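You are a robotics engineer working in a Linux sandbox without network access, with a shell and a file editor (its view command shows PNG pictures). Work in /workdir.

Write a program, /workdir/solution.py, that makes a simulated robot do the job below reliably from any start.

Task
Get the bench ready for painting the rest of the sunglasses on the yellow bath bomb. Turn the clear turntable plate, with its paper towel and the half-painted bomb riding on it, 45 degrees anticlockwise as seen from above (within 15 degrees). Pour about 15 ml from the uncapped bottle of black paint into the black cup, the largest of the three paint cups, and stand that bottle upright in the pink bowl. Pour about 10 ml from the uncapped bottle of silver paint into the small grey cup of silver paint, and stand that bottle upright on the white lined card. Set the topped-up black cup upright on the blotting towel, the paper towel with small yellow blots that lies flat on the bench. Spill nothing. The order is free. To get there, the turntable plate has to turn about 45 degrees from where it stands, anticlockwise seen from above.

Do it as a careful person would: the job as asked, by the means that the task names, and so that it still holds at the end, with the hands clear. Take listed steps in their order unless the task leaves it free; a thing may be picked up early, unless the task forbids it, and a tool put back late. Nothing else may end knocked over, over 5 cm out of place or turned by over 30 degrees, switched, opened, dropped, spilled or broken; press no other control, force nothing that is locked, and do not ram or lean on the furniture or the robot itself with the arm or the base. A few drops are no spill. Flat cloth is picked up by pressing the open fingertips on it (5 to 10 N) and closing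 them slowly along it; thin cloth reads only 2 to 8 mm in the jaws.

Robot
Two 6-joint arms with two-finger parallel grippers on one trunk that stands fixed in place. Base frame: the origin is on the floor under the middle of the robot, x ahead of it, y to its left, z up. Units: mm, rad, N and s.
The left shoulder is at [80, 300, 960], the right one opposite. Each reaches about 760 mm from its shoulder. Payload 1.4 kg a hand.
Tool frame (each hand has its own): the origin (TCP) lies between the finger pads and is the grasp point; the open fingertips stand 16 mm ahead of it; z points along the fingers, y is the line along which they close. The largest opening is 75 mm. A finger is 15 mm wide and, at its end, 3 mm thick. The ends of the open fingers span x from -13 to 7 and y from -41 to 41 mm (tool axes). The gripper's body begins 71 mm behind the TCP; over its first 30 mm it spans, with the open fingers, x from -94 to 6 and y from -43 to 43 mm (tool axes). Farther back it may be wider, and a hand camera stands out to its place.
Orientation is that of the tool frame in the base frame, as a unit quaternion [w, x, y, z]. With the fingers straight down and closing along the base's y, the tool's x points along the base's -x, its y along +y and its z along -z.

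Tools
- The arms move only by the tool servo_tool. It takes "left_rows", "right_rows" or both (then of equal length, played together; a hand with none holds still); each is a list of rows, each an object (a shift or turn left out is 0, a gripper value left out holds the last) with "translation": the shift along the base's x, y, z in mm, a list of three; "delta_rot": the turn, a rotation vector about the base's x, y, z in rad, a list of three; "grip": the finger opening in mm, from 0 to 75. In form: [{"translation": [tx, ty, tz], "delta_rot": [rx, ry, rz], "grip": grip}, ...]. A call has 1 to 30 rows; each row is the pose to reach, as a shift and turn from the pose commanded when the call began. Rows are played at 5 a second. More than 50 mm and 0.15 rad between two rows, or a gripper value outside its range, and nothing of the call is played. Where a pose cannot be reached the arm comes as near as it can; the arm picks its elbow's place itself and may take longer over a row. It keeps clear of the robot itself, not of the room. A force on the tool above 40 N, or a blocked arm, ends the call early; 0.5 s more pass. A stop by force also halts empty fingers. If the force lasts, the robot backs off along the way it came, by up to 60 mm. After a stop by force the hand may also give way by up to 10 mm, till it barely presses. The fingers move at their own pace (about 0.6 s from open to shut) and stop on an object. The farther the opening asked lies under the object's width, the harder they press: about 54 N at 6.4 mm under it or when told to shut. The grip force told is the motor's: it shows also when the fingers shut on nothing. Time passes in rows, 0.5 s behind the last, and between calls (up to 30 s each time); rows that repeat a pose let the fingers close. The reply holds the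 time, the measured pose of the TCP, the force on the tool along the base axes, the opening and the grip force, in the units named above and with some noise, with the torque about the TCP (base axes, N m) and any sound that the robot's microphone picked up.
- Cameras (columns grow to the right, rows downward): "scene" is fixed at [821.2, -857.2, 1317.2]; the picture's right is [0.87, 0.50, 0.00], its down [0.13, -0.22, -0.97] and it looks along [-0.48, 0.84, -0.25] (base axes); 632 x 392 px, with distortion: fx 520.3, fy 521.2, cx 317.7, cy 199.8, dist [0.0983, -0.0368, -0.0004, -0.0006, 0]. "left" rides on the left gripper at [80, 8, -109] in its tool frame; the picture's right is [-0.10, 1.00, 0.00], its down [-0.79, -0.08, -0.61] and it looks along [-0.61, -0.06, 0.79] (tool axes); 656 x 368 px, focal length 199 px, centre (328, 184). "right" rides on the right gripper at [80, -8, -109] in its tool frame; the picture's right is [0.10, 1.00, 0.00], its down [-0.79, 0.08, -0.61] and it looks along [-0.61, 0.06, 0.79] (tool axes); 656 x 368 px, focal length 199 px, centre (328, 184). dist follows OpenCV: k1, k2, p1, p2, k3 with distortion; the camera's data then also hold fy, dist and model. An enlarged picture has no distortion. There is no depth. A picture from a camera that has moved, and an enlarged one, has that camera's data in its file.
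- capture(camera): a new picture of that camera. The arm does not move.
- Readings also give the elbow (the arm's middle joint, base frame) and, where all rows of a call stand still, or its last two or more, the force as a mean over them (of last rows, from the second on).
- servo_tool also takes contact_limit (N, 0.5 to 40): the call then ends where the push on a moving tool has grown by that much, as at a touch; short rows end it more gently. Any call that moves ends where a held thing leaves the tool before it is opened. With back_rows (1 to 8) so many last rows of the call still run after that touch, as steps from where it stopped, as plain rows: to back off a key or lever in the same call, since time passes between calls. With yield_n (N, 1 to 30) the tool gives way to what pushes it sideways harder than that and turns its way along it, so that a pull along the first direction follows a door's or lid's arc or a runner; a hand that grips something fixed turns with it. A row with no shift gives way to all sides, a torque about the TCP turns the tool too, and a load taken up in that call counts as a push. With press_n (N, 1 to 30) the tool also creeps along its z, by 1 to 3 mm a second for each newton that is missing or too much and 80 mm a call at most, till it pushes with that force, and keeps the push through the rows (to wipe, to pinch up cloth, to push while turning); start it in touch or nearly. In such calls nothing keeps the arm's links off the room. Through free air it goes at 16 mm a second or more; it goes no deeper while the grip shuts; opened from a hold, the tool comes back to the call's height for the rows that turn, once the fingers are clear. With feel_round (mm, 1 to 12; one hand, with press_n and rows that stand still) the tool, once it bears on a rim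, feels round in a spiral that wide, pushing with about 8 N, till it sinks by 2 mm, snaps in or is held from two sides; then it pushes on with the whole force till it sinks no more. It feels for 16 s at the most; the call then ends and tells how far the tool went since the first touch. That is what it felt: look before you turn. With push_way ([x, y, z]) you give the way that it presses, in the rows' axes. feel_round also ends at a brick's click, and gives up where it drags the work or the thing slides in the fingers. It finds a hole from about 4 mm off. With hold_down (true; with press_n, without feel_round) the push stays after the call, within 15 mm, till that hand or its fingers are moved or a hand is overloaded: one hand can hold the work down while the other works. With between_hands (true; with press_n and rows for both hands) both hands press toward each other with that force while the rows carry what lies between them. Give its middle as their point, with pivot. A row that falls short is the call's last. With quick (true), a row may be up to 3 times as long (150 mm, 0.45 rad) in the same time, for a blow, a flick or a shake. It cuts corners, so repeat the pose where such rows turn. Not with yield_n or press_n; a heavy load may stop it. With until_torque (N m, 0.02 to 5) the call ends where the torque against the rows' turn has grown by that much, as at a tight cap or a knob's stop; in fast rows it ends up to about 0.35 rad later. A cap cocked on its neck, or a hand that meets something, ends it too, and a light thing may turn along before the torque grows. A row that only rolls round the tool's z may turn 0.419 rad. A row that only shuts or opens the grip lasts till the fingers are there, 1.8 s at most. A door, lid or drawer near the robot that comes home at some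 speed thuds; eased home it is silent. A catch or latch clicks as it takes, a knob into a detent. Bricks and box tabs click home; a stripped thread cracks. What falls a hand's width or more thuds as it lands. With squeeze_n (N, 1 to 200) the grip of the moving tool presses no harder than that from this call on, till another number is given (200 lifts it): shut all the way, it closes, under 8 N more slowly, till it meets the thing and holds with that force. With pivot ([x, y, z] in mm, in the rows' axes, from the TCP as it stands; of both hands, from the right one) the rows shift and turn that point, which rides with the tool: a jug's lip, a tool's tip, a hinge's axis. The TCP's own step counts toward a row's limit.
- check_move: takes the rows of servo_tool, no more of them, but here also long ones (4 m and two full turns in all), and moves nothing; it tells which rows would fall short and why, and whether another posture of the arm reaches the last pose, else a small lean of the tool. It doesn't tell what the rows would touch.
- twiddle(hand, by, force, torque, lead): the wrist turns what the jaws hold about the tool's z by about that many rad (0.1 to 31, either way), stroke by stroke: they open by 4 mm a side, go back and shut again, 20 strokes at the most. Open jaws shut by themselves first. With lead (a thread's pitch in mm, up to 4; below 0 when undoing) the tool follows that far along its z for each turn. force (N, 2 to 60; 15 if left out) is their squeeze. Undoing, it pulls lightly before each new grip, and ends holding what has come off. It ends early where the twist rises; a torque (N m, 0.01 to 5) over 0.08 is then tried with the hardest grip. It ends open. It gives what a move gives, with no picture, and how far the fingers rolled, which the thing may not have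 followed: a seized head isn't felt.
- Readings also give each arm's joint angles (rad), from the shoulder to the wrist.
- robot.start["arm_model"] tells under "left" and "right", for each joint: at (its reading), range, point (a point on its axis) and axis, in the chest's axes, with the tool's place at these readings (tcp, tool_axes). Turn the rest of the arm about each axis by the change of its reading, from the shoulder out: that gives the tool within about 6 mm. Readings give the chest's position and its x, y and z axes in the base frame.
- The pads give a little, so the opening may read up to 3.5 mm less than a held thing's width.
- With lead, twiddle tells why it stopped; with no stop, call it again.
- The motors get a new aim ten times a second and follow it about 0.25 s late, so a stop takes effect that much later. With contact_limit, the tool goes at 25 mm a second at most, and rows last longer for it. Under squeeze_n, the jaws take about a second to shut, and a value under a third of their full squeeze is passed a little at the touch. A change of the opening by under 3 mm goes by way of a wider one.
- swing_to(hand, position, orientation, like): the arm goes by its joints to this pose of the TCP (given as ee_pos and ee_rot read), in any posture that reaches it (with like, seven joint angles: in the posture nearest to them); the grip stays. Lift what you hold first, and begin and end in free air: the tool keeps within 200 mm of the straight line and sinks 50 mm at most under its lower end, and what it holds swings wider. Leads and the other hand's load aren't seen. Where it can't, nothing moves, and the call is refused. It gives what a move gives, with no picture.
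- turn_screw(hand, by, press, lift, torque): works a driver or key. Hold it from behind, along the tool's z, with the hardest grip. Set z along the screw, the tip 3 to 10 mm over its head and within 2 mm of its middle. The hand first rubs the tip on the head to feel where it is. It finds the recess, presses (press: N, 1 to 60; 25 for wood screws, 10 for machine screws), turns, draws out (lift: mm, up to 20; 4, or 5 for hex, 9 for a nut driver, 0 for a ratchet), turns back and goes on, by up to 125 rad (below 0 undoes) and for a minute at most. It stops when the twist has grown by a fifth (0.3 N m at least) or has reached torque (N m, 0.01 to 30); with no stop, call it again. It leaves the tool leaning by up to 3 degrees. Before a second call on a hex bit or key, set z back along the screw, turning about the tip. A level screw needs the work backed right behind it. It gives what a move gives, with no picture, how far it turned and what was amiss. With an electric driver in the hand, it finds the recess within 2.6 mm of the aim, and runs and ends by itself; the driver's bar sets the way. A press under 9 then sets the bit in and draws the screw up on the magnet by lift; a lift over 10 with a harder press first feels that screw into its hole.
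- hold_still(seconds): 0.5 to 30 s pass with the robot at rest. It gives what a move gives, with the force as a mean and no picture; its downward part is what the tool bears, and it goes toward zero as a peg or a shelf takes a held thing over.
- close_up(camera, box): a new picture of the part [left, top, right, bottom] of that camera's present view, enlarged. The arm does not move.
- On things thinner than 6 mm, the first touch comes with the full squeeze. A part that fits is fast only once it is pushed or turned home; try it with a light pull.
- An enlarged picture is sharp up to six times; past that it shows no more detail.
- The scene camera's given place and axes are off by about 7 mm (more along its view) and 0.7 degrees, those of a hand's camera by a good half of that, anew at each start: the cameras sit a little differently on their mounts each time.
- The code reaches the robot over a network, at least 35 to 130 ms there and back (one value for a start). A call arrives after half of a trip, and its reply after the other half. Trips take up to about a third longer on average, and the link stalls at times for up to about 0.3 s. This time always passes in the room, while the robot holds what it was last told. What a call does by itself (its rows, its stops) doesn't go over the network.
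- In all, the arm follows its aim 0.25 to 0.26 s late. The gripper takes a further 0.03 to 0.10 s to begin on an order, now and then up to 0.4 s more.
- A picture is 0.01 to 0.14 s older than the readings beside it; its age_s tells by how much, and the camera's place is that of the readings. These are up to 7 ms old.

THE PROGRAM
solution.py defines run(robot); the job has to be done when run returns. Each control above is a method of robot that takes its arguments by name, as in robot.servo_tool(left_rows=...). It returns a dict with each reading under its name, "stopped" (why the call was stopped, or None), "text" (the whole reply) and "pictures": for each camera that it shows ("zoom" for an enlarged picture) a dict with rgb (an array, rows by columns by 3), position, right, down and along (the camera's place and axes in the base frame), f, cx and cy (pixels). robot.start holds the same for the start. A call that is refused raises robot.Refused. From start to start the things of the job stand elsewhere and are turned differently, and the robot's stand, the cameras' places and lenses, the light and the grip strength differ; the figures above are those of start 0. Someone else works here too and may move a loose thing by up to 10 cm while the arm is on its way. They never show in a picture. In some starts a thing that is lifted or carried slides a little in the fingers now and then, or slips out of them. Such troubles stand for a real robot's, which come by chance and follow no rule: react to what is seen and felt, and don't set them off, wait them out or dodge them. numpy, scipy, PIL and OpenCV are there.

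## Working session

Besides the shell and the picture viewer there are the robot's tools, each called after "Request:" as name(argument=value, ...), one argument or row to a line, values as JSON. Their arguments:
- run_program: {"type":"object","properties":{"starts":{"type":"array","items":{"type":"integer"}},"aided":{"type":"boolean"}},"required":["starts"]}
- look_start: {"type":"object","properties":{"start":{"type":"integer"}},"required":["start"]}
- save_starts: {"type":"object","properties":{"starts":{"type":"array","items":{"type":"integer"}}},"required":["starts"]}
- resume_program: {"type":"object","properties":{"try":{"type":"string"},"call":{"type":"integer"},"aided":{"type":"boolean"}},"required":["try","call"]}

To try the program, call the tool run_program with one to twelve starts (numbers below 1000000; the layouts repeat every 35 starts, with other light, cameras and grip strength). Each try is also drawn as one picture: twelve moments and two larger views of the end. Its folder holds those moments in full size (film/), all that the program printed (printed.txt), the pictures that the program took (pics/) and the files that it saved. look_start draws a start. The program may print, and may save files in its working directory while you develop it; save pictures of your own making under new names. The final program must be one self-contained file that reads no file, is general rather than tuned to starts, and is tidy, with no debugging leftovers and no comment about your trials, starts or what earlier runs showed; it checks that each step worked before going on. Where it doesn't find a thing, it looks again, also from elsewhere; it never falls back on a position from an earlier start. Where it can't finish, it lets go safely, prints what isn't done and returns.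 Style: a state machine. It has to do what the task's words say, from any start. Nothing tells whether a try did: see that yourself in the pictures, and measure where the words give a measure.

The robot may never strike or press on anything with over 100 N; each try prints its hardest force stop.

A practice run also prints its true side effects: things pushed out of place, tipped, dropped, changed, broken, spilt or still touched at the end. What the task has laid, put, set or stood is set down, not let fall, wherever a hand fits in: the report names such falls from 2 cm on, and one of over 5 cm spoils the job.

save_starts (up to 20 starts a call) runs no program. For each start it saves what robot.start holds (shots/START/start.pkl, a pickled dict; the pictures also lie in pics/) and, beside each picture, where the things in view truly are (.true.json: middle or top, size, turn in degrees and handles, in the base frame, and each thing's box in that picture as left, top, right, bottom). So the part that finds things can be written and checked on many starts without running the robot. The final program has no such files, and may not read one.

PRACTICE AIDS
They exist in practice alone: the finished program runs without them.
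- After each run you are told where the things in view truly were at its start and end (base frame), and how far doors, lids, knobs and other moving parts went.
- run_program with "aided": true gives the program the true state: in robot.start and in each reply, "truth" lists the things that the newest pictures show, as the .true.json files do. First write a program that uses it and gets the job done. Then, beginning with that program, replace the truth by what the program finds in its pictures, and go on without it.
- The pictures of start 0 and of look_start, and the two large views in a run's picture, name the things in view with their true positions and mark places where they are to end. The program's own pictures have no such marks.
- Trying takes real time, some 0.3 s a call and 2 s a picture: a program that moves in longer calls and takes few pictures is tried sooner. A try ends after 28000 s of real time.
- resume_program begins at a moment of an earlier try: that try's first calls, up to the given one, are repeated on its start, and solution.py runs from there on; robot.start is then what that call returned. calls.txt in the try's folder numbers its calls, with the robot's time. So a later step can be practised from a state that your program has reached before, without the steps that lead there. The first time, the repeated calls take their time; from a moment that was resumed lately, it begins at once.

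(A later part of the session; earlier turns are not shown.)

```bash
cd /workdir; cat src/p4_plan.py src/p5_arm.py
```

```text
# ---------------------------------------------------------------- planning

LEAST_GAP, LEAST_ROOM = 3.0, 0.05
HEADINGS = np.arange(0, 360, 10) * DEG
PARKED = np.array([0.0, -0.45, 0.05, -0.15, 0.0, 0.0])
LIP = np.array([10.0, 0.0, 103.0])
LIP_OVER_RIM, LIP_BEFORE_MIDDLE = 22.0, 8.0
FIRST_TILT, SAFE_TILT, MOST_TILT = 40 * DEG, 70 * DEG, 94 * DEG
PLATE_PUSHED_AT = np.array([-52.0, 81.0, 14.0])
PLATE_RUN_UP = 11 * DEG


def pointing(heading, pitch):
    """Tool poses with the fingers along a heading, pitched down from level, closing level."""
    return turn("z", heading) @ turn("y", pitch - np.pi / 2) @ FINGERS_DOWN


def side_grips(pitches, heights):
    """Tool poses in a round thing's own frame."""
    pitch, height = combinations(pitches, heights)
    return shift(0, 0, height) @ pointing(0, pitch * DEG)


@dataclass
class Handling:
    """How a kind of thing is gripped. The way in is a series of shifts from the grip, in the thing's frame.
    The leans are those at which it can be carried."""
    grips: np.ndarray
    way_in: np.ndarray
    lift: float
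    opening: float
    squeeze: float
    width: float
    leans: tuple


HANDLING = {BOTTLE: Handling(side_grips([26, 30, 36, 43, 50], [46, 52, 58]), shift([-60, -30, 0], 0, [78, 39, 0]),
                             lift=75.0, opening=66.0, squeeze=50.0, width=37.0, leans=(0, 20, 40)),
            BLACK_CUP: Handling(side_grips([37, 41, 46, 52, 60, 70, 80], [26]), shift([-55, -40, 0], 0, [65, 2, 0]),
                                lift=45.0, opening=OPEN, squeeze=20.0, width=66.0, leans=(0,))}
BOMB = Shape(wall=((50, 0), (50, 55)))
STREAM = Shape(wall=((13, 0), (13, LIP_OVER_RIM + 4)))


def pouring_pose(cup, heading, spin, tilt):
    """A bottle's poses over the cup, tilted toward a heading, and spun about its own axis."""
    height = cup.shape.height + LIP_OVER_RIM + 125 * np.maximum(np.cos(tilt) - np.cos(78 * DEG), 0)
    return (shift(*cup.place) @ turn("z", heading) @ shift(-LIP_BEFORE_MIDDLE, 0, height)
            @ turn("y", tilt) @ shift(*-LIP) @ turn("z", spin))


def pushing_pose(plate, turned, orientation):
    """Tool poses with the shut fingertips at the bare side of the plate, once that has turned so far."""
    tip = carry(plate.pose @ turn("z", turned), PLATE_PUSHED_AT[None])[..., 0, :]
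    return shift(*np.moveaxis(tip, -1, 0)) @ orientation @ shift(-1, 0, -14)


def strain(margin, least):
    """A cost that grows as a margin shrinks, and has no bound below the least margin."""
    return np.where(margin > least, 4 * least / np.maximum(margin, least), np.inf)


def look_up(table, *indices):
    return ndimage.map_coordinates(table, indices, order=1, mode="nearest")


def apart(balls, others):
    """The least gap between sets of balls and one other set."""
    gap = np.full(balls.shape[:-2], np.inf)
    for other in others:
        gap = np.minimum(gap, (norm(balls[..., :3] - other[:3]) - balls[..., 3]).min(-1) - other[3])
    return gap


def coarse(balls):
    """Fewer and larger balls that fill the same space."""
    balls = balls.reshape(-1, 4)
    balls = balls[np.argsort(-balls[:, 3])]
    return balls[np.unique(balls[:, :3] // 25, axis=0, return_index=True)[1]] + [0, 0, 0, 12]


def rising(arm, pose, height, inward):
    """Postures from the pose up toward a height, and by a share of that toward the shoulder, while in reach."""
    rise = max(height - pose[2, 3], 0)
    way = (arm.base - pose)[:2, 3]
    first = shift(0, 0, min(rise, 20)) @ pose
    q = arm.solve(straight(pose, first, shift(*way / norm(way) * inward * max(rise - 20, 0), rise) @ pose))
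    room = arm.room(q)
    return q[np.logical_and.accumulate(room >= min(room[0], LEAST_ROOM))]


class Planner:
    """Knows what stands on the bench, and picks the ways of working that leave the most room."""

    def __init__(self, things, clutter):
        self.things = things
        self.clutter = (ndimage.distance_transform_edt(~clutter) - 0.5) * CLUTTER_GRID.cell

    def gap(self, balls, things):
        """The least gap between each set of balls and the given things or the clutter."""
        centres = balls[..., :3]
        cells = (centres - [*CLUTTER_GRID.low, BENCH]) / CLUTTER_GRID.cell
        distance = look_up(self.clutter, *np.moveaxis(cells, -1, 0))
        for thing in things:
            if thing.shape.wall:
                local = centres - thing.place
                distance = np.minimum(distance, look_up(thing.shape.distances, local[..., 2], norm(local[..., :2])))
        return (distance - balls[..., 3]).min(-1)

    def others(self, *left_out):
        return [thing for thing in self.things if thing not in left_out]

    def cost(self, arm, q, opening, things):
        """The cost of each of several series of postures."""
        cost = strain(arm.room(q).min(-1), LEAST_ROOM)
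        possible = np.flatnonzero(np.isfinite(cost))
        for some in np.array_split(possible, len(possible) * q.shape[1] // 3000 + 1):
            if len(some):
                balls = arm.balls(q[some], opening)
                over_bench = (balls[..., 2] - 1.25 * balls[..., 3]).min(-1) - BENCH
                cost[some] += strain(np.minimum(self.gap(balls, things), 1.5 * over_bench).min(-1), LEAST_GAP)
        return cost

    def costs(self, arm, series, grips, opening, things):
        """The costs, by grip and series, of leading a thing through several series of poses."""
        return np.array([self.cost(arm, arm.solve(series @ grip), opening, things) for grip in grips])

    def stands(self, arm, thing, grips, spots, extra=0.0):
        """For each grip, the least cost of taking or leaving the thing at one of the spots, and its pose."""
        spot, heading = combinations(np.arange(len(spots)), HEADINGS)
        poses = shift(*np.transpose(spots))[spot] @ turn("z", heading)
        handling = HANDLING[thing.shape]
        way = np.concatenate([straight(*handling.way_in, spacing=50), shift(0, 0, [handling.lift])])
        costs = self.costs(arm, poses[:, None] @ way, grips, handling.opening, self.others(thing))
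        costs += np.broadcast_to(extra, len(spots))[spot]
        return costs.min(1), poses[costs.argmin(1)]

    def pours(self, arm, bottle, cup, grips):
        """For each grip, the least cost of pouring into the cup, and the heading and spin for it."""
        heading, spin = combinations(HEADINGS, HEADINGS)
        tilts = np.linspace(FIRST_TILT, MOST_TILT, 5)
        series = pouring_pose(cup, heading[:, None], spin[:, None], tilts)
        stream = Thing("stream", STREAM, shift(0, 0, cup.shape.height) @ cup.pose)
        costs = self.costs(arm, series, grips, 2 * BOTTLE.radius, self.others(bottle) + [stream])
        balls = carry_balls(series[spin == 0], BOTTLE.balls)
        costs += np.repeat(strain(self.gap(balls, self.others(bottle, cup)).min(-1), 2 * LEAST_GAP), len(HEADINGS))
        return costs.min(1), np.c_[heading, spin][costs.argmin(1)]

    def pushes(self, arm, plate, angle):
        """The least cost of pushing the plate round by the angle, and the tool's orientation for it."""
        heading, pitch, roll = combinations(np.arange(-90, -6, 7.5) * DEG, np.r_[22:40:2, 40:71:6] * DEG,
                                            np.arange(-105, 106, 15) * DEG)
        orientations = pointing(heading + yaw(plate.pose), pitch) @ turn("z", roll)
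        series = pushing_pose(plate, np.linspace(-PLATE_RUN_UP, angle, 5), orientations[:, None])
        series = np.concatenate([series, shift(0, 0, 50) @ series[:, [0, -1]]], 1)
        cost = self.cost(arm, arm.solve(series), 0.0, self.others(plate) + [Thing("bomb", BOMB, plate.pose)])
        return cost.min(), orientations[cost.argmin()]

    def free_spots(self, thing, goal):
        """Spots well inside its goal for the thing to stand on, and a cost for each."""
        if goal.shape is not BLOTTER:
            return [goal.place + goal.shape.floor * UP], 0.0
        x, y = combinations(*(np.linspace(-1, 1, count) * max(side / 2 - thing.shape.radius - 12, 0)
                              for side, count in zip(goal.shape.sides, (13, 5))))
        spots = carry(goal.pose, np.c_[x, y, np.full(len(x), goal.shape.floor)])
        gap = self.gap(carry_balls(shift(*spots.T), thing.shape.balls), self.others(thing))
        return spots, strain(gap, LEAST_GAP) + np.hypot(x / goal.shape.sides[0], y / goal.shape.sides[1]) * 8

    def route(self, arm, goal, other):
        """Postures that take the arm over everything to the goal posture. A load leans no more than at the ends."""
        paths = []
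        for height, inward in [(BENCH, 0)] + list(itertools.product((990, 1030, 1070, 1110, 1150), (0, 0.7))):
            first, last = (rising(arm, pose, height, inward) for pose in (arm.pose, arm.tool(goal)))
            for via in ([], [PARKED]) if arm.load is None else ([],):
                across = joint_line(first[-1], *via, last[-1])
                if arm.load:
                    held = arm.tool(across) @ arm.hold
                    held = levelled(held, np.linspace(*lean(held[[0, -1]]), len(held)))
                    across = arm.solve(held @ np.linalg.inv(arm.hold))
                paths.append(np.concatenate([first, across, last[::-1]]))
        costs = [self.route_cost(arm, path, coarse(other.bulk(other.joints))) for path in paths]
        if not np.isfinite(min(costs)):
            raise NoRoom(f"no clear way was found for the {arm.hand} arm")
        return paths[np.argmin(costs)]

    def route_cost(self, arm, path, other_arm):
        """Margins count in full only away from the path's two ends, which are given."""
        tools = arm.tool(path)
        steps = step_between(tools[:-1], tools[1:])
        along = np.r_[0, np.cumsum(norm(steps[:, :3]) + 100 * norm(steps[:, 3:]))]
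        inside = np.minimum(along, along[-1] - along)
        balls = arm.bulk(path)
        lowest = (balls[..., 2] - balls[..., 3]).min(-1) - BENCH
        gap = np.min([self.gap(balls, self.others(arm.load)), lowest, apart(balls, other_arm)], 0)
        room = arm.room(path)
        ends = [0, -1]
        if gap.min() < min(LEAST_GAP, gap[ends].min() - 1) or room.min() < min(0, room[ends].min() - 0.01):
            return np.inf
        aside = np.minimum(*(norm(tools[:, :2, 3] - tools[k, :2, 3]) for k in ends))
        tight = np.maximum(np.minimum(30, 0.4 * inside) - gap, 0).max()
        low = np.maximum(np.minimum(BOTTLE.height + 12, 3 * aside) - lowest, 0).max()
        return tight + 0.2 * low + along[-1] / 100

    def lookouts(self, arm, thing, near):
        """Postures from which the arm's camera looks down at the thing, past the hand and its load.
        The first is the best, and near the given one; the later ones look from elsewhere and from farther off."""
        heading, nod, distance, column, row = combinations(
            HEADINGS, HANDLING[arm.load.shape].leans if arm.load else (0, 20, 40, 60),
            (170, 210, 270, 350, 450), (-0.6, 0.6) if arm.load else (-0.6, 0, 0.6), (-0.55, -0.25))
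        grip = np.linalg.inv(arm.hold) if arm.load else pointing(0, 50 * DEG)
        cameras = turn("z", heading) @ turn("y", nod * DEG) @ grip @ arm.mount
        ways = np.einsum("nij,nj->ni", cameras[:, :3, :3], np.c_[column, row, np.ones(len(row))])
        ways /= norm(ways)[:, None]
        points = carry(thing.pose, thing.shape.marks[0].points[::2])
        cameras[:, :3, 3] = points.mean(0) - distance[:, None] * ways
        q = arm.solve(cameras @ np.linalg.inv(arm.mount))
        cost = (strain(arm.room(q), LEAST_ROOM) + np.abs(np.arcsin(-ways[:, 2]) / DEG - 52) / 8
                + 3 * np.abs(np.log(distance / (130 + 2.5 * thing.shape.radius))) + norm(q - near))
        q, eyes, distance, cost = (values[np.isfinite(cost)] for values in (q, cameras[:, :3, 3], distance, cost))
        balls = arm.bulk(q)
        lowest = (balls[:, 3:, 2] - balls[:, 3:, 3]).min(1) - BENCH
        sights = points[:, None] + (eyes[:, None] - points)[:, :, None] * np.linspace(0.05, 0.6, 12)[:, None]
        hidden = self.gap(np.insert(sights, 3, 3.0, -1), self.others(thing, arm.load)) < 0
        cost += strain(np.minimum(self.gap(balls, self.others(arm.load)), lowest), 4 * LEAST_GAP)
        cost += np.maximum(BOTTLE.height + 12 - lowest, 0) / 20 + 8 * hidden.mean(1)
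        while np.isfinite(cost).any():
            yield q[cost.argmin()]
            cost = np.where(norm(eyes - eyes[cost.argmin()]) < 120, np.inf, cost - distance / 150)


# ---------------------------------------------------------------- driving an arm

FINGERTIP = np.array([6.5, 0.0, 16.5])
FINGERTIP_BOX = [235, 110, 421, 214]
ROWS_A_CALL = 29
FAST, LOADED, STEADY, GENTLE = 190.0, 130.0, 90.0, 40.0


class Link:
    """The robot, and its newest readings."""

    def __init__(self, robot):
        self.robot, self.reply = robot, robot.start

    def play(self, aims, **options):
        """Leads each arm through its list of aims."""
        self.reply = self.robot.servo_tool(**{arm.hand + "_rows": arm.rows(own) for arm, own in aims.items()}, **options)
        for arm, own in aims.items():
            arm.aim = arm.read_pose if self.reply["stopped"] else own[-1]
        if self.reply["stopped"]:
            raise Trouble(f"a move was stopped: {self.reply['stopped']}")

    def wait(self, seconds):
        self.reply = self.robot.hold_still(seconds=seconds)

    def picture(self, camera):
        return self.robot.capture(camera=camera)["pictures"][camera]

    def enlarged(self, camera, box):
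        return self.robot.close_up(camera=camera, box=box)["pictures"]["zoom"]


class Arm:
    """One arm. Its joints and poses are the true ones: readings plus what the pictures have shown."""

    def __init__(self, link, hand):
        self.link, self.hand = link, hand
        self.base = self.read_base = shift(60, 300 * HANDS[hand], 960)
        self.offset = self.usual_offset = np.zeros(6)
        self.aim = self.read_pose
        self.mount = np.linalg.inv(self.aim) @ camera_pose(link.reply["pictures"][hand])
        self.opening = OPEN
        self.load = None
        self.hold = None

    @property
    def read_joints(self):
        return joints_of(self.hand, self.link.reply)

    @property
    def read_pose(self):
        return tool_pose(self.read_base, self.read_joints)

    @property
    def joints(self):
        return self.read_joints + self.offset

    @property
    def pose(self):
        return self.tool(self.joints)

    @property
    def width(self):
        return self.link.reply[self.hand + "_width"]

    def is_holding(self):
        return abs(self.width - HANDLING[self.load.shape].width) < 10

    def tool(self, q):
        return tool_pose(self.base, q)

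    def solve(self, poses):
        return solve_joints(self.base, poses)

    def room(self, q):
        return joint_room(q - self.offset)

    def parts(self):
        return arm_parts(self.base, self.joints, self.width, self.mount)

    def balls(self, q, opening):
        return np.concatenate(arm_parts(self.base, q, opening, self.mount), -2)

    def bulk(self, q):
        """The balls of the arm with its fingers as they are, and of its load."""
        if self.load is None:
            return self.balls(q, max(self.opening, self.width))
        return np.concatenate([self.balls(q, self.width), carry_balls(self.tool(q) @ self.hold, self.load.shape.balls)], -2)

    def rows(self, aims):
        return [{"translation": step[:3].tolist(), "delta_rot": step[3:].tolist(), "grip": float(self.opening)}
                for step in step_between(self.aim, np.array(aims))]

    def send(self, aims, **options):
        self.link.play({self: aims}, **options)

    def paced(self, path, speed, keep_lead=False):
        """Splits a path of postures into calls, each a list of aims that sets off and ends softly."""
        aims = tool_pose(self.read_base, path - self.offset)
        lead = step_between(aims[0], self.aim)
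        steps = step_between(aims[:-1], aims[1:])
        effort = np.max([norm(steps[:, :3]), 290 * norm(steps[:, 3:]),
                         220 * np.abs(np.diff(path, axis=0)).max(1)], 0)
        clock = np.r_[0, np.cumsum(effort + 1e-6)] / speed * 5
        calls = int(clock[-1] / (ROWS_A_CALL - 4)) + 1
        count = int(clock[-1] / calls) + 4
        pace = np.minimum(np.minimum(np.arange(count), np.arange(count)[::-1]) + 0.5, 3)
        out = []
        for call in range(calls):
            done = (call + np.cumsum(pace) / pace.sum()) / calls
            postures = np.stack([np.interp(done * clock[-1], clock, q) for q in path.T], -1)
            out.append([nudge(aim, lead * (1 if keep_lead else 1 - part))
                        for aim, part in zip(tool_pose(self.read_base, postures - self.offset), done)])
        return out

    def follow(self, path, speed, keep_lead=False):
        """Plays a path of postures. With keep_lead the aim stays as far ahead of the tool as it is."""
        for aims in self.paced(path, speed, keep_lead):
            self.send(aims + aims[-1:])

    def move(self, *poses, speed=STEADY, keep_lead=False):
        """Moves the tool along straight lines."""
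        self.follow(self.solve(straight(self.pose, *poses)), speed, keep_lead)

    def settle(self, goal, within=1.0, tries=3):
        """Leads the aim on until the soft joints have brought the tool to the goal."""
        for _ in range(tries):
            miss = step_between(self.pose, goal)
            if norm(miss[:3]) < within and norm(miss[3:]) < 0.7 * DEG * within:
                return
            limit = np.repeat([8, 0.05], 3)
            self.send([nudge(self.aim, np.clip(0.9 * miss, -limit, limit))] * 2)

    def grip(self, opening, **options):
        self.opening = opening
        self.send([self.aim] * 3, **options)

    def saw_from(self, camera):
        """Takes over the camera pose that a located picture has shown."""
        def misfit(extra):
            miss = step_between(self.tool(self.read_joints + self.usual_offset + extra),
                                camera @ np.linalg.inv(self.mount))
            return np.r_[miss[:3] / 0.15, miss[3:] / (0.08 * DEG), extra / (0.6 * DEG)]
        self.offset = self.usual_offset + least_squares(misfit, np.zeros(6)).x


def follow_together(arms, paths):
    """Plays a path with each arm at the same time."""
    for calls in itertools.zip_longest(*(arm.paced(path, FAST) for arm, path in zip(arms, paths))):
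        calls = [aims or [arm.aim] for arm, aims in zip(arms, calls)]
        count = max(map(len, calls)) + 1
        arms[0].link.play({arm: aims + aims[-1:] * (count - len(aims)) for arm, aims in zip(arms, calls)})


def fingertips_in_camera(views, opening):
    """Rays to the two fingertips and how far these are apart, from close-ups against the bench."""
    grey = blur(np.max([view.rgb.mean(-1) for view in views], 0).astype(np.float32), 1.0)
    dark = grey < (np.percentile(grey, 60) + np.percentile(grey[-20:], 10)) / 2
    labels, count = ndimage.label(dark)
    if count < 2:
        raise Trouble("the fingertips do not show in the hand's camera")
    tips = []
    for finger in 1 + np.argsort(-np.bincount(labels.ravel())[1:])[:2]:
        pixels = np.argwhere(labels == finger)[:, ::-1]
        top = pixels[:, 1].min()
        tips.append([pixels[pixels[:, 1] <= top + 4, 0].mean(), top])
    return views[0].rays(np.array(tips)), opening + 3.3


def mount_from_tips(rotation, rays, apart):
    """The camera's pose in the tool, given its turn and the rays to the two fingertips."""
    ways = rays @ rotation.T
    ways /= norm(ways[:, ::2])[:, None]
    mount = shift(*(FINGERTIP - ways.mean(0) * apart / abs(ways[0, 1] - ways[1, 1])))
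    mount[:3, :3] = rotation
    return mount


# How far these may be off: an arm's joints, its camera's turn, its base's place and turn.
ARM_SPREAD = np.repeat([2.5 * DEG, 0.35 * DEG, 8.0, 1 * DEG], [6, 3, 3, 3])


def calibrate(arms, tips, shots, views):
    """Fits each arm's joint offsets, camera mount and base to the registered views, and these to scale."""
    middle = np.array([550.0, 0.0, BENCH])

    def in_base(x, pose):
        out = turn("z", x[0] * DEG) @ shift(*-middle) @ pose
        out[:3, 3] = middle + (1 + x[1] / 100) * out[:3, 3] + [10 * x[2], 10 * x[3], 0]
        return out

    def builds(x):
        for arm, tip, error in zip(arms, tips, x[4:].reshape(len(arms), -1) * ARM_SPREAD):
            turned = nudge(arm.mount, np.r_[0, 0, 0, error[6:9]])
            yield error[:6], mount_from_tips(turned[:3, :3], *tip), nudge(arm.read_base, error[9:])

    def misfit(x):
        out = [x[4:]]
        for (offset, mount, base), taken in zip(builds(x), shots):
            readings, poses = zip(*((q, in_base(x, view.pose)) for q, view in taken if view.located))
            miss = step_between(tool_pose(base, readings + offset) @ mount, np.array(poses))
            out.append((miss / np.repeat([0.6, 0.15 * DEG], 3)).ravel())
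        return np.concatenate(out)

    if min(sum(view.located for _, view in taken) for taken in shots) < 4:
        raise Trouble("too few pictures show the bench top")
    fit = least_squares(misfit, np.zeros(4 + len(arms) * len(ARM_SPREAD)), loss="soft_l1", f_scale=3.0)
    for arm, (offset, mount, base) in zip(arms, list(builds(fit.x))):
        arm.offset = arm.usual_offset = offset
        arm.mount, arm.base = mount, base
    for view in views:
        view.pose = view.expected = in_base(fit.x, view.pose) if view.located else view.expected
```

```bash
cd /workdir; cat src/p6_eyes.py src/p7_job.py
```

```text
# ---------------------------------------------------------------- keeping track of the bench

SURVEY = np.array([[0.0, 0.05, -0.35, -0.1, 0.0, 0.0], [0.45, 0.42, -0.6, -0.1, -0.6, 1.7],
                   [-0.2, 0.5, -0.7, -0.1, -0.6, 2.0], [0.0, 0.75, -1.05, -0.4, -0.1, 1.2],
                   [-0.5, 0.2, -0.45, -0.1, 0.0, 0.3], [0.5, 0.45, -0.8, -0.1, 0.0, -0.5],
                   [0.2, 0.5, -0.7, -0.1, 0.6, -2.0], [-0.45, 0.42, -0.6, -0.1, 0.6, -1.7]])
# Name, shape, and how far ahead it is looked for.
SOUGHT = [("turntable", TURNTABLE, 900), ("blotting towel", BLOTTER, 900), ("pink bowl", BOWL, 690),
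          ("card", CARD, 690), ("black cup", BLACK_CUP, 690), ("silver cup", SILVER_CUP, 690),
          ("black bottle", BOTTLE, 690), ("silver bottle", BOTTLE, 690), ("lid", LID, 690), ("other lid", LID, 690)]
LEAST_LIKENESS, LEAST_AGREEMENT, LEAST_FIT, LEAST_CLEARNESS = 0.35, 0.42, 0.5, 0.45
FARTHEST_MOVE = 130.0
MOST_LOOKS = 5


class Bench:
    """The robot's two arms, its cameras, and what these have shown of the bench."""

    def __init__(self, robot):
        self.link = Link(robot)
        self.arms = [Arm(self.link, hand) for hand in HANDS]
        self.things = {}
        self.doubted = []
        self.map = self.scene_pose = self.planner = None

    def other(self, arm):
        return self.arms[1 - self.arms.index(arm)]

    def standing(self, *left_out):
        return self.planner.others(*left_out, *(arm.load for arm in self.arms))

    def go(self, arm, posture):
        arm.follow(self.planner.route(arm, posture, self.other(arm)), LOADED if arm.load else FAST)

    def park(self, arm):
        if np.abs(arm.joints - PARKED).max() > 0.1:
            self.go(arm, PARKED)

    def survey(self, swing):
        """Maps the bench top and calibrates the arms, from postures swung aside so far. Returns the views taken."""
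        arms = self.arms
        follow_together(arms, [arm.solve(straight(arm.pose, shift(0, 0, max(1030 - arm.pose[2, 3], 0)) @ arm.pose))
                               for arm in arms])
        shots, close_ups, readings = [[], []], [[], []], {}
        for k, posture in enumerate(SURVEY + [swing, 0, 0, 0, 0, 0]):
            follow_together(arms, [joint_line(arm.joints, posture) for arm in arms])
            views = [View(self.link.picture(camera)) for camera in [*HANDS] + ["scene"] * (k == 0)]
            readings.update((view, [arm.read_joints for arm in arms]) for view in views)
            for arm, view, taken, enlarged in zip(arms, views, shots, close_ups):
                taken.append((arm.read_joints, view))
                if k in (1, 2, 6):
                    enlarged.append(View(self.link.enlarged(arm.hand, FINGERTIP_BOX)))
        follow_together(arms, [joint_line(arm.joints, PARKED) for arm in arms])
        views = list(readings)
        register(views)
        calibrate(arms, [fingertips_in_camera(v, arm.width) for v, arm in zip(close_ups, arms)], shots, views)
        self.scene_pose = views[2].pose
        views = [view for view in views if view.located]
        for view in views:
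            for arm, q in zip(arms, readings[view]):
                for part in arm_parts(arm.base, q + arm.offset, arm.width, arm.mount):
                    view.hide(part)
        self.map = BenchMap(views)
        return views

    def find_things(self, views):
        found = {}
        for name, shape, ahead in SOUGHT:
            pose, fit = search(shape, views, (300, -780), (ahead, 680), found.values())
            if fit > LEAST_LIKENESS:
                found[name] = Thing(name, shape, refine(shape, views, pose)[0])
            elif shape is not LID:
                raise Trouble(f"the {name} was not found")
        black, silver = found["black bottle"], found["silver bottle"]
        if paint_darkness(black, views) < paint_darkness(silver, views):
            black.pose, silver.pose = silver.pose, black.pose
        self.things = found
        self.planner = Planner(list(found.values()), find_clutter(views, found.values()))

    def hide_arms(self, view):
        for arm in self.arms:
            for part in arm.parts():
                view.hide(part)
            if arm.load:
                view.cover(view.free, carry(arm.pose @ arm.hold, arm.load.shape.skin()))

    def doubt(self, thing):
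        if thing not in self.doubted and not thing.lost:
            self.doubted.append(thing)

    def view(self, arm=None):
        """A picture from the arm's camera, or else the scene camera, placed on the map.
        It corrects the arm's pose, and casts doubt on things whose place it shows bare."""
        view = View(self.link.picture(arm.hand if arm else "scene"), arm.pose @ arm.mount if arm else self.scene_pose)
        self.hide_arms(view)
        self.map.locate(view)
        if view.located:
            if arm:
                arm.saw_from(view.pose)
            for thing in self.standing():
                if bare_share(thing, view) > thing.most_bare:
                    self.doubt(thing)
        return view

    def watch(self, *arms):
        """Makes sure through the given cameras that nothing has moved. Returns the last view."""
        views = [self.view(arm) for arm in arms]
        if self.doubted:
            raise Moved(f"the {self.doubted[0].name} does not show where it was")
        return views[-1]

    def watch_all(self):
        self.watch(None, *self.arms)

    def close_up(self, arm, view, points):
        """An enlarged picture of the points, from where the arm has just taken the view."""
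        pixels = view.project(points)
        low, high = pixels.min(0), pixels.max(0)
        size = np.clip(1.25 * ((high - low) / view.size).max(), 1 / 6, 1) * view.size
        corner = np.clip((low + high - size) / 2, 0, view.size - size)
        box = np.r_[corner, corner + size].round().astype(int).tolist()
        close = View(self.link.enlarged(arm.hand, box), view.pose)
        close.bench_tone = view.bench_tone
        self.hide_arms(close)
        return close

    def looks(self, arm, thing, near):
        """Looks for the thing from one lookout after another, and yields the close-ups in which it is found."""
        views = []
        for posture in itertools.islice(self.planner.lookouts(arm, thing, near), MOST_LOOKS):
            try:
                self.go(arm, posture)
            except NoRoom:
                continue
            view = self.view(arm)
            if not view.located:
                continue
            views.append(view)
            taken = [other for other in self.standing(thing)
                     if not (other.shape.floor or thing.shape.floor or other in self.doubted)]
            pose, fit = search(thing.shape, views, thing.place[:2] - FARTHEST_MOVE, thing.place[:2] + FARTHEST_MOVE,
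                               taken, thing.place[2])
            close = self.close_up(arm, view, carry(pose, thing.shape.skin()))
            pose, agreement = refine(thing.shape, [close], pose)
            if fit > LEAST_LIKENESS and agreement > LEAST_AGREEMENT:
                if thing in self.doubted:
                    self.doubted.remove(thing)
                    thing.false_alarms += norm(pose[:2, 3] - thing.place[:2]) < 4
                thing.pose, thing.lost = pose, False
                yield close

    def inspect(self, arm, thing, near=None):
        """Finds the thing anew."""
        if next(self.looks(arm, thing, arm.joints if near is None else near), None) is None:
            thing.lost = True
            self.doubted = [other for other in self.doubted if other is not thing]
            raise Trouble(f"the {thing.name} was not found standing")

    def gauge(self, arm, cup, near):
        """Finds the cup anew, and returns how much paint it holds."""
        for close in self.looks(arm, cup, near):
            level, clearness = paint_level(cup, close, 5.0)
            if clearness > LEAST_CLEARNESS:
                return millilitres(cup, level)
        raise Trouble(f"the paint in the {cup.name} could not be seen")

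    def sight(self, arm, thing):
        """Corrects the place of a thing that stands right before the fingers."""
        close = self.close_up(arm, self.watch(arm), carry(thing.pose, thing.shape.skin()))
        pose, fit = fit_edges(thing.shape, close, thing.pose, STANDING)
        if fit < LEAST_FIT or norm((pose - thing.pose)[:2, 3]) > 8:
            self.doubt(thing)
            raise Moved(f"the {thing.name} does not show before the fingers")
        thing.pose[:2, 3] = pose[:2, 3]

    def check_load(self, arm):
        """Looks at how the load sits in the fingers. Returns whether it has slid."""
        shape = arm.load.shape
        view = self.watch(arm)
        held = arm.pose @ arm.hold
        pose, fit = fit_edges(shape, self.close_up(arm, view, carry(held, shape.skin())), held, HELD)
        if fit < LEAST_FIT or not arm.is_holding():
            raise Trouble(f"the {arm.load.name} does not show in the fingers")
        change = step_between(np.eye(4), np.linalg.inv(held) @ pose)
        slid = abs(change[2]) > 1.5 or abs(change[0]) > 4 or norm(change[3:]) > 3 * DEG
        if slid:
            arm.hold = np.linalg.inv(arm.pose) @ pose
        return slid


# ---------------------------------------------------------------- the job

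PLATE_TURN, PLATE_SLACK = 45 * DEG, 6 * DEG
EARLY_ONSET, ML_A_RADIAN, ML_SLACK, POUR_SECONDS = 81 * DEG, 3.2 / DEG, 1.3, 5.0
MOST_TROUBLES, MOST_STEPS = 6, 80


class State(enum.Enum):
    SURVEY, CHOOSE, TURN, PICK, POUR, PLACE, PUT_BACK, RECOVER, FINISH = range(9)


@dataclass(eq=False)
class Dose:
    """Paint to be poured. The onset is the tilt at which the full bottle is taken to begin pouring."""
    cup: Thing
    wanted: float
    before: float = None
    poured: float = 0.0
    onset: float = EARLY_ONSET
    last_tilt: float = None

    @property
    def done(self):
        return self.poured > self.wanted - ML_SLACK

    def note(self, in_cup):
        if self.before is None:
            self.before = in_cup
        self.poured = in_cup - self.before
        if self.last_tilt:
            self.onset = min(self.last_tilt - self.poured / ML_A_RADIAN, self.onset + 2 * DEG)
            self.last_tilt = None


@dataclass(eq=False)
class Errand:
    """A thing to be stood on its goal, after its dose is poured, and after the dose that it waits for."""
    thing: Thing
    goal: Thing
    dose: Dose = None
    waits_for: Dose = None
    troubles: float = 0.0

    @property
    def ready(self):
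        return self.waits_for is None or self.waits_for.done

    def undone(self):
        left = []
        if self.dose and not self.dose.done:
            left.append(f"the {self.dose.cup.name} has had {self.dose.poured:.0f} of {self.dose.wanted:.0f} ml")
        offset = carry(np.linalg.inv(self.goal.pose), self.thing.place[None])[0, :2]
        sides = self.goal.shape.sides
        on_goal = all(np.abs(offset) < np.array(sides) / 2 - self.thing.shape.wall[0][0]) if sides else norm(offset) < 20
        if self.thing.lost or not on_goal:
            left.append(f"the {self.thing.name} does not stand on the {self.goal.name}")
        return left


class PlateErrand:
    ready = True

    def __init__(self, plate):
        self.thing, self.wanted, self.troubles = plate, yaw(plate.pose) + PLATE_TURN, 0.0

    @property
    def missing(self):
        return wrapped(self.wanted - yaw(self.thing.pose))

    def undone(self):
        if -2 * PLATE_SLACK < self.missing < PLATE_SLACK:
            return []
        return [f"the plate has turned by {(PLATE_TURN - self.missing) / DEG:.0f} degrees"]


def cheapest(options, what):
    """The option with the least cost, which stands first in each, without that cost."""
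    cost, *choice = min(options, key=lambda option: option[0])
    if not np.isfinite(cost):
        raise NoRoom(f"there is no room to {what}")
    return choice


class Job:
    """The state machine. Each state has a method of its name, which returns the next state."""

    def __init__(self, robot):
        self.bench = Bench(robot)
        self.troubles = (Trouble, robot.Refused)
        self.errands = []
        self.errand = self.arm = None
        self.surveys = 0

    def run(self):
        state = State.SURVEY
        for _ in range(MOST_STEPS):
            if state is State.FINISH:
                break
            try:
                state = getattr(self, state.name.lower())()
            except self.troubles as trouble:
                print(f"{state.name}: {trouble}")
                state = self.after(trouble)
        self.finish()

    def after(self, trouble):
        if not self.errands:
            return State.SURVEY if self.surveys < 3 else State.FINISH
        self.errand.troubles += 0.5 if isinstance(trouble, Moved) else 1
        return State.RECOVER if self.errand.troubles < 2 * MOST_TROUBLES else State.FINISH

    def use(self, arm):
        self.bench.park(self.bench.other(arm))
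        self.arm = arm

    def survey(self):
        self.surveys += 1
        self.bench.find_things(self.bench.survey(swing=(0.0, 0.2, -0.2)[self.surveys - 1]))
        things = self.bench.things
        black_paint = Dose(things["black cup"], 15.0)
        self.errands = [PlateErrand(things["turntable"]),
                        Errand(things["silver bottle"], things["card"], Dose(things["silver cup"], 10.0)),
                        Errand(things["black bottle"], things["pink bowl"], black_paint),
                        Errand(things["black cup"], things["blotting towel"], waits_for=black_paint)]
        self.errand, self.arm = self.errands[0], self.bench.arms[0]
        return State.CHOOSE

    def choose(self):
        self.bench.park(self.arm)
        self.bench.watch_all()
        left = [e for e in self.errands if e.undone() and e.ready and e.troubles < MOST_TROUBLES]
        if not left:
            return State.FINISH
        self.errand = min(left, key=lambda errand: errand.troubles // 2)
        return State.TURN if isinstance(self.errand, PlateErrand) else State.PICK

    def turn(self):
        """Pushes the plate round by its bare side, with the fingers shut."""
        bench, plate, angle = self.bench, self.errand.thing, self.errand.missing
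        if angle < 0:
            raise Trouble("the plate has turned too far")
        orientation, arm = cheapest([(*bench.planner.pushes(arm, plate, angle), arm) for arm in bench.arms],
                                    "push the plate")
        self.use(arm)
        arc = pushing_pose(plate, np.linspace(-PLATE_RUN_UP, angle, 31), orientation)
        arm.grip(0.0, squeeze_n=20.0)
        bench.go(arm, arm.solve(shift(0, 0, 50) @ arc[0]))
        bench.watch(arm)
        arm.move(shift(0, 0, 5) @ arc[0])
        for k in (0, 10, 20):
            bench.view(arm)
            arm.settle(arc[k])
            arm.follow(arm.solve(arc[k:k + 11]), GENTLE, keep_lead=True)
        arm.move(arc[-5], shift(0, 0, 50) @ arc[-5], keep_lead=True)
        plate.pose = plate.pose @ turn("z", angle)
        bench.inspect(arm, plate)
        if self.errand.undone():
            raise Trouble(self.errand.undone()[0])
        return State.CHOOSE

    def ways_to_pick(self, arm):
        """For each grip, the cost of the whole errand, the arm, the grip, and the thing's pose for it."""
        planner, thing, dose = self.bench.planner, self.errand.thing, self.errand.dose
        grips = HANDLING[thing.shape].grips
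        costs, poses = planner.stands(arm, thing, grips, [thing.place])
        costs += planner.stands(arm, thing, grips, *planner.free_spots(thing, self.errand.goal))[0]
        possible = np.isfinite(costs)
        if dose and not dose.done and possible.any():
            costs[possible] += planner.pours(arm, thing, dose.cup, grips[possible])[0]
        return list(zip(costs, itertools.repeat(arm), grips, poses))

    def pick(self):
        bench, thing = self.bench, self.errand.thing
        handling = HANDLING[thing.shape]
        if thing.lost:
            bench.inspect(self.arm, thing)
        arm, grip, thing.pose = cheapest(sum(map(self.ways_to_pick, bench.arms), []), f"handle the {thing.name}")
        self.use(arm)
        arm.grip(handling.opening)
        bench.go(arm, arm.solve(thing.pose @ handling.way_in[0] @ grip))
        bench.sight(arm, thing)
        for way in handling.way_in[1:]:
            arm.move(thing.pose @ way @ grip, keep_lead=True)
            bench.sight(arm, thing)
            arm.settle(thing.pose @ way @ grip)
        arm.grip(0.0, squeeze_n=handling.squeeze)
        bench.view(arm)
        arm.load, arm.hold = thing, np.linalg.inv(arm.pose) @ thing.pose
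        arm.hold[1, 3] = 0
        bench.check_load(arm)
        arm.move(shift(0, 0, 15) @ arm.pose, speed=GENTLE, keep_lead=True)
        bench.check_load(arm)
        return self.with_load()

    def with_load(self):
        if self.errand.troubles >= MOST_TROUBLES:
            return State.PUT_BACK
        return State.POUR if self.errand.dose and not self.errand.dose.done else State.PLACE

    def way_to_pour(self):
        """The best way to pour with the bottle as it is held: a function from tilts to tool poses."""
        arm, cup = self.arm, self.errand.dose.cup
        (heading, spin), = cheapest(zip(*self.bench.planner.pours(arm, arm.load, cup, [np.linalg.inv(arm.hold)])),
                                    f"pour into the {cup.name}")
        return lambda tilt: pouring_pose(cup, heading, spin, tilt) @ np.linalg.inv(arm.hold)

    def pour(self):
        """Measures the paint in the cup, and pours one more portion if that is too little."""
        bench, arm, dose = self.bench, self.arm, self.errand.dose
        dose.note(bench.gauge(arm, dose.cup, arm.solve(self.way_to_pour()(FIRST_TILT))))
        if dose.done:
            return State.PLACE
        tool_at = self.way_to_pour()

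        def tilt_to(tilt, speed):
            arm.follow(arm.solve(tool_at(np.linspace(lean(arm.pose @ arm.hold), tilt, 30))), speed, keep_lead=True)

        bench.go(arm, arm.solve(tool_at(FIRST_TILT)))
        slid = bench.check_load(arm)
        arm.settle(tool_at(FIRST_TILT), within=3.0)
        try:
            tilt_to(SAFE_TILT, STEADY)
            if bench.check_load(arm) or slid:
                dose.onset = min(dose.onset - DEG, EARLY_ONSET)
            arm.settle(tool_at(SAFE_TILT))
            tilt_to(EARLY_ONSET - 3 * DEG, GENTLE)
            bench.watch_all()
            tilt_to(min(dose.onset + dose.wanted / ML_A_RADIAN, MOST_TILT), GENTLE)
            bench.link.wait(POUR_SECONDS)
            bench.view(arm)
            dose.last_tilt = lean(arm.pose @ arm.hold)
        finally:
            tilt_to(FIRST_TILT, STEADY)
        if dose.last_tilt > MOST_TILT - 3 * DEG:
            raise Trouble(f"too little paint comes out of the {arm.load.name}")
        return State.POUR

    def way_to_stand(self, spots, extra):
        arm = self.arm
        return cheapest(zip(*self.bench.planner.stands(arm, arm.load, [np.linalg.inv(arm.hold)], spots, extra)),
                        f"set down the {arm.load.name}")[0]

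    def place(self):
        bench, arm, thing, goal = self.bench, self.arm, self.errand.thing, self.errand.goal
        pose = self.way_to_stand(*bench.planner.free_spots(thing, goal))
        bench.inspect(arm, goal, arm.solve(shift(0, 0, 100) @ pose @ np.linalg.inv(arm.hold)))
        self.set_down(self.way_to_stand(*bench.planner.free_spots(thing, goal)))
        if self.errand.undone():
            raise Trouble(self.errand.undone()[0])
        return State.CHOOSE

    def put_back(self):
        self.set_down(self.way_to_stand([self.arm.load.place], 0.0))
        return State.CHOOSE

    def set_down(self, pose):
        """Stands the load at the pose, lets go, and looks whether it stands."""
        bench, arm, thing = self.bench, self.arm, self.arm.load
        handling = HANDLING[thing.shape]

        def tool_at(height):
            return shift(0, 0, height) @ pose @ np.linalg.inv(arm.hold)

        bench.go(arm, arm.solve(tool_at(handling.lift)))
        bench.watch(None, bench.other(arm))
        bench.check_load(arm)
        arm.move(tool_at(12))
        bench.check_load(arm)
        arm.settle(tool_at(7))
        arm.move(tool_at(-2.5), speed=GENTLE / 2, keep_lead=True)
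        arm.grip(handling.opening)
        arm.load, thing.pose = None, pose
        grip = np.linalg.inv(pose) @ arm.pose
        arm.move(*(pose @ handling.way_in[-2::-1] @ grip), keep_lead=True)
        bench.inspect(arm, thing)

    def recover(self):
        """Takes stock after a trouble: what is still held, and where the doubted things are."""
        bench, arm = self.bench, self.arm
        bench.link.wait(0.5)
        if arm.load and not arm.is_holding():
            arm.load.pose = shift(*(arm.pose @ arm.hold)[:2, 3], BENCH)
            bench.doubt(arm.load)
            arm.load = None
            arm.grip(OPEN)
        for thing in list(bench.doubted):
            if arm.load is None:
                self.use(min(bench.arms, key=lambda arm: norm(arm.base[:3, 3] - thing.place)))
            bench.inspect(self.arm, thing)
        return self.with_load() if arm.load else State.CHOOSE

    def finish(self):
        left = [line for errand in self.errands for line in errand.undone()]
        if not self.errands:
            print("Not done: nothing was touched, as the bench could not be made out.")
        else:
            print("Not done: " + "; ".join(left) + "." if left else "The bench is ready for painting.")


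def run(robot):
    Job(robot).run()
```

```bash
cd /workdir; cat dev/trace.py dev/rec.py dev/ld.py dev/ed.py dev/sh.py dev/sl.py dev/pt.py; ls runs/009_start0 runs/009_start0/pics | head -40
```

```text
# ---- dev tracing
np.set_printoptions(precision=1,suppress=True,linewidth=220)
_TR=[];_D=[]
_TN={'turntable':'turntable plate','blotting towel':'blotting paper towel','pink bowl':'pink weighing bowl','card':'batch card','black cup':'black paint cup','silver cup':'silver paint cup','black bottle':'black paint bottle','silver bottle':'silver paint bottle'}
def _t(*a):
    c=[l[2]['clock'] for l in ROBOT.log[-8:] if 'clock' in l[2]]
    _TR.append('%d %s '%(len(ROBOT.log)-1,c[-1] if c else '')+' '.join('%.2f'%x if isinstance(x,(float,np.floating)) else str(x) for x in a))
def _tru(name):
    t=ROBOT.__dict__.get('truth',{}).get(_TN.get(name))
    return '' if not t else 'TRUE %s %s'%(t['centre'],t.get('now',t.get('tilt')))
def _wrap(owner,name,after,before=None):
    f=owner[name] if isinstance(owner,dict) else getattr(owner,name)
    def g(*a,**k):
        b=before(*a,**k) if before else None
        r=f(*a,**k)
        if after: after(r,*a,**k) if b is None else after(r,b,*a,**k)
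        return r
    owner.__setitem__(name,g) if isinstance(owner,dict) else setattr(owner,name,g)
def _keep(tag,B,arm,v):
    _D.append(dict(tag=tag,call=len(ROBOT.log)-1,hand=arm and arm.hand,f=v.f,centre=v.centre,pose=v.pose,expected=v.expected,located=v.located,bench_tone=v.bench_tone,free=np.packbits(v.free>.99),
      tool=arm and arm.pose,hold=arm and arm.hold,load=arm and arm.load and arm.load.name,width=arm and arm.width,mount=arm and arm.mount,things={n:t.pose.copy() for n,t in B.things.items()},held=[a.load.name for a in B.arms if a.load],truth=dict(ROBOT.__dict__.get('truth',{}))))
def _view(v,B,arm=None):
    _keep('view',B,arm,v)
    _t('view',arm and arm.hand,v.located,step_between(v.expected,v.pose)/[1,1,1,DEG,DEG,DEG],{t.name:round(float(s),2) for t in B.standing() for s in [bare_share(t,v)] if s>.1 and v.located} or '',
       *(['held',carry(arm.pose@arm.hold,[[0,0,arm.load.shape.height/2]])[0],lean(arm.pose@arm.hold)/DEG,_tru(arm.load.name),'w',arm.width] if arm and arm.load else []))
_wrap(Bench,'view',_view)
_wrap(Bench,'close_up',lambda v,B,arm,*a:_keep('close',B,arm,v))
_G=globals()
_wrap(_G,'search',lambda r,*a,**k:_t('  search',r[0][:2,3],yaw(r[0])/DEG,r[1]))
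_wrap(_G,'refine',lambda r,*a,**k:_t('  refine',r[0][:2,3],yaw(r[0])/DEG,r[1]))
_wrap(_G,'fit_edges',lambda r,s,v,p,sp,*a:_t('  edges','held' if sp is HELD else 'stand',step_between(np.eye(4),np.linalg.inv(p)@r[0])/[1,1,1,DEG,DEG,DEG],r[1]))
_wrap(_G,'paint_level',lambda r,c,*a:_t('  level',r[0],r[1],'ml',millilitres(c,r[0])))
_wrap(Dose,'note',lambda r,b,d,x:(_t('DOSE',d.cup.name,d.poured,'at',b[0]/DEG,'onset',d.onset/DEG),print('dose',d.cup.name,round(d.poured,1),round(b[0]/DEG,1))),lambda d,x:[d.last_tilt or 0.])
_wrap(Arm,'settle',lambda r,b,a,g,**k:_t('  settle',b[0]/[1,1,1,DEG,DEG,DEG],'->',step_between(a.pose,g)/[1,1,1,DEG,DEG,DEG]),lambda a,g,**k:[step_between(a.pose,g)])
_wrap(Arm,'grip',lambda r,a,o,**k:_t('  grip',o,'w',a.width,'f',a.link.reply[a.hand+'_gripper_force'],'z',a.pose[2,3]))
_wrap(Bench,'inspect',lambda r,B,a,t,*x:_t('INSPECTED',t.name,t.place,yaw(t.pose)/DEG,_tru(t.name)))
_wrap(Bench,'go',lambda r,B,a,q:_t('  went',a.hand,a.pose[:3,3],np.round(q,2).tolist()))
for _s in State:
    _wrap(Job,_s.name.lower(),None,lambda j,_s=_s:_t('==',_s.name,j.errand and j.errand.thing.name))
_wrap(Job,'after',None,lambda j,t,*a:_t('!!',repr(t)))
def run(robot):
    j=Job(robot)
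    try: j.run()
    finally:
        import pickle
        open('trace.txt','w').write('\n'.join(_TR)+'\n')
        B=j.bench;pickle.dump((_D,B.map and B.map.texture,B.planner and B.planner.clutter<0,[(a.base,a.usual_offset,a.mount) for a in B.arms]),open('D.pkl','wb'))
        print('clock',B.link.reply['clock'],'pics',len(_D))

# ---- dev recorder
import pickle as _pk, traceback as _tb, time as _tm
_run = run; _T0 = _tm.time()
class _Rec:
    def __init__(s, robot):
        s._r = robot; s.start = robot.start; s.Refused = robot.Refused; s.log = [('start', {}, s._slim(robot.start))]
    def _slim(s, r):
        r = dict(r); r['pictures'] = {c: {k: v for k, v in p.items() if k != 'rgb'} for c, p in r.get('pictures', {}).items()}
        return r
    def __getattr__(s, name):
        f = getattr(s._r, name)
        def call(**kw):
            if len(s.log) > 650 or _tm.time() - _T0 > 1500: raise RuntimeError('watchdog')
            r = f(**kw); s.log.append((name, kw, s._slim(r)))
            if 'truth' in r and r['truth']: s.truth = {**s.__dict__.get('truth', {}), **{t['name']: t for t in r['truth']}}
            return r
        return call
def run(robot):
    global ROBOT
    ROBOT = r = _Rec(robot); t = _tm.time()
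    try: _run(r)
    except Exception: _tb.print_exc(); print(_tb.format_exc()[-1500:])
    finally:
        _pk.dump(r.log, open('log.pkl', 'wb')); print('real s', round(_tm.time() - t), 'cpu', round(_tm.process_time()))
import sys,time,pickle,glob,os
sys.path[:0]=['/workdir/dev']
exec(''.join(open(f).read() for f in sorted(glob.glob('/workdir/src/p[1-9]*.py'))))
from show import sheet
from PIL import Image
from replay import Replay
np.set_printoptions(precision=1,suppress=True,linewidth=200)
SH={n:s for n,s,_ in SOUGHT}
def load(run,want=lambda d:True):
    R=Replay(run);D=pickle.load(open(R.d+'/D.pkl','rb'))[0]
    for d in D:
        if not want(d): continue
        p=list(R.get(d['call'])['pictures'].values())[0];v=View(p,d['pose'])
        for k in d:
            if k!='free': setattr(v,k,d[k])
        v.free=np.unpackbits(d['free'])[:v.free.size].reshape(v.free.shape).astype('f4');v.W={n:Thing(n,SH[n],p) for n,p in d['things'].items()};v.run=run
        yield v
import os;os.chdir('/workdir/src')
def F(f): import glob;return glob.glob(f+'*')[0]
def sub(f,a,b,n=1):
    f=F(f);s=open(f).read();assert s.count(a)>=1,(f,a);open(f,'w').write(s.replace(a,b) if n==0 else s.replace(a,b,n))
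def between(f,a,z,b):
    f=F(f);s=open(f).read();i=s.index(a);j=s.index(z,i) if z else len(s);open(f,'w').write(s[:i]+b+s[j:])
exec(open('/workdir/dev/ld.py').read())
ims=[];lab=[]
for a in sys.argv[3:]:
    run,cs=a.split(':');R=Replay(run)
    for c in cs.split(','): ims.append(list(R.get(int(c))['pictures'].values())[0]['rgb']);lab.append(run[4:]+' '+c)
sheet(ims,int(sys.argv[1]),lab,float(sys.argv[2]))
exec(open('/workdir/dev/ld.py').read())
TN={'black cup':'black paint cup','black bottle':'black paint bottle','silver bottle':'silver paint bottle'}
for run in sys.argv[1:]:
    L=pickle.load(open(f'runs/{run}/log.pkl','rb'));D=pickle.load(open(f'runs/{run}/D.pkl','rb'))[0];h=None;print('\n',run,end='')
    for d in D:
        if d['tag']!='view': continue
        if not d['held']: h=None
        if not d['load']: continue
        t={t['name']:t for t in L[d['call']][2]['truth']}.get(TN[d['load']])
        if not t: continue
        new=h is None
        if new: h=d['hold'];print('\n ',d['load'],end=': ')
        p=d['tool']@h;c=carry(p,[[0,0,SH[d['load']].height/2]])[0]
        if new: g=t['centre']-c
        e=(t['centre']-c-g)@p[:3,:3];print('%d:%d,%d,%d'%(d['call'],round(e[0]),round(e[2]),round(t['tilt']-lean(p)/DEG)),end=' ')
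exec(open('/workdir/dev/ld.py').read())
for run in sys.argv[1:]:
    L=pickle.load(open(f'runs/{run}/log.pkl','rb'));D={d['call']:d for d in pickle.load(open(f'runs/{run}/D.pkl','rb'))[0]};print(run);P0=None
    for i,(n,k,r) in enumerate(L[:60]):
        if i not in D or i<36: continue
        T={t['name']:t for t in r.get('truth') or []};d=D[i];p=T.get('turntable plate');w=T.get('sprayed paper towel');b=T.get('half-painted bath bomb')
        if P0 is None: P0=d['things']['turntable'];print('  survey',P0[:2,3],yaw(P0)/DEG)
        if not p: continue
        F=np.linalg.inv(shift(*p['pivot'][:2],900)@turn('z',(31+p['now'])*DEG));t=np.linalg.inv(P0@turn('z',p['now']*DEG))@d['tool']
        print(' ',i,p['now'],p['pivot'],w and carry(F,w['own_corners']).round().astype(int).tolist(),b and carry(F,[b['centre']])[0],'tip',carry(t,[[1,0,14]])[0],'z',t[:3,2].round(2).tolist(),'x',t[:3,0].round(2).tolist())
runs/009_start0:
D.pkl
calls.txt
film
film.png
log.pkl
pics
printed.txt
solution.py
trace.txt

runs/009_start0/pics:
000_left.json
000_left.png
000_right.json
000_right.png
000_scene.json
000_scene.png
003_left.json
003_left.png
004_right.json
004_right.png
005_scene.json
005_scene.png
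007_left.json
007_left.png
008_right.json
008_right.png
009_zoom.json
009_zoom.png
010_zoom.json
010_zoom.png
013_left.json
013_left.png
014_right.json
014_right.png
015_zoom.json
015_zoom.png
016_zoom.json
016_zoom.png
```

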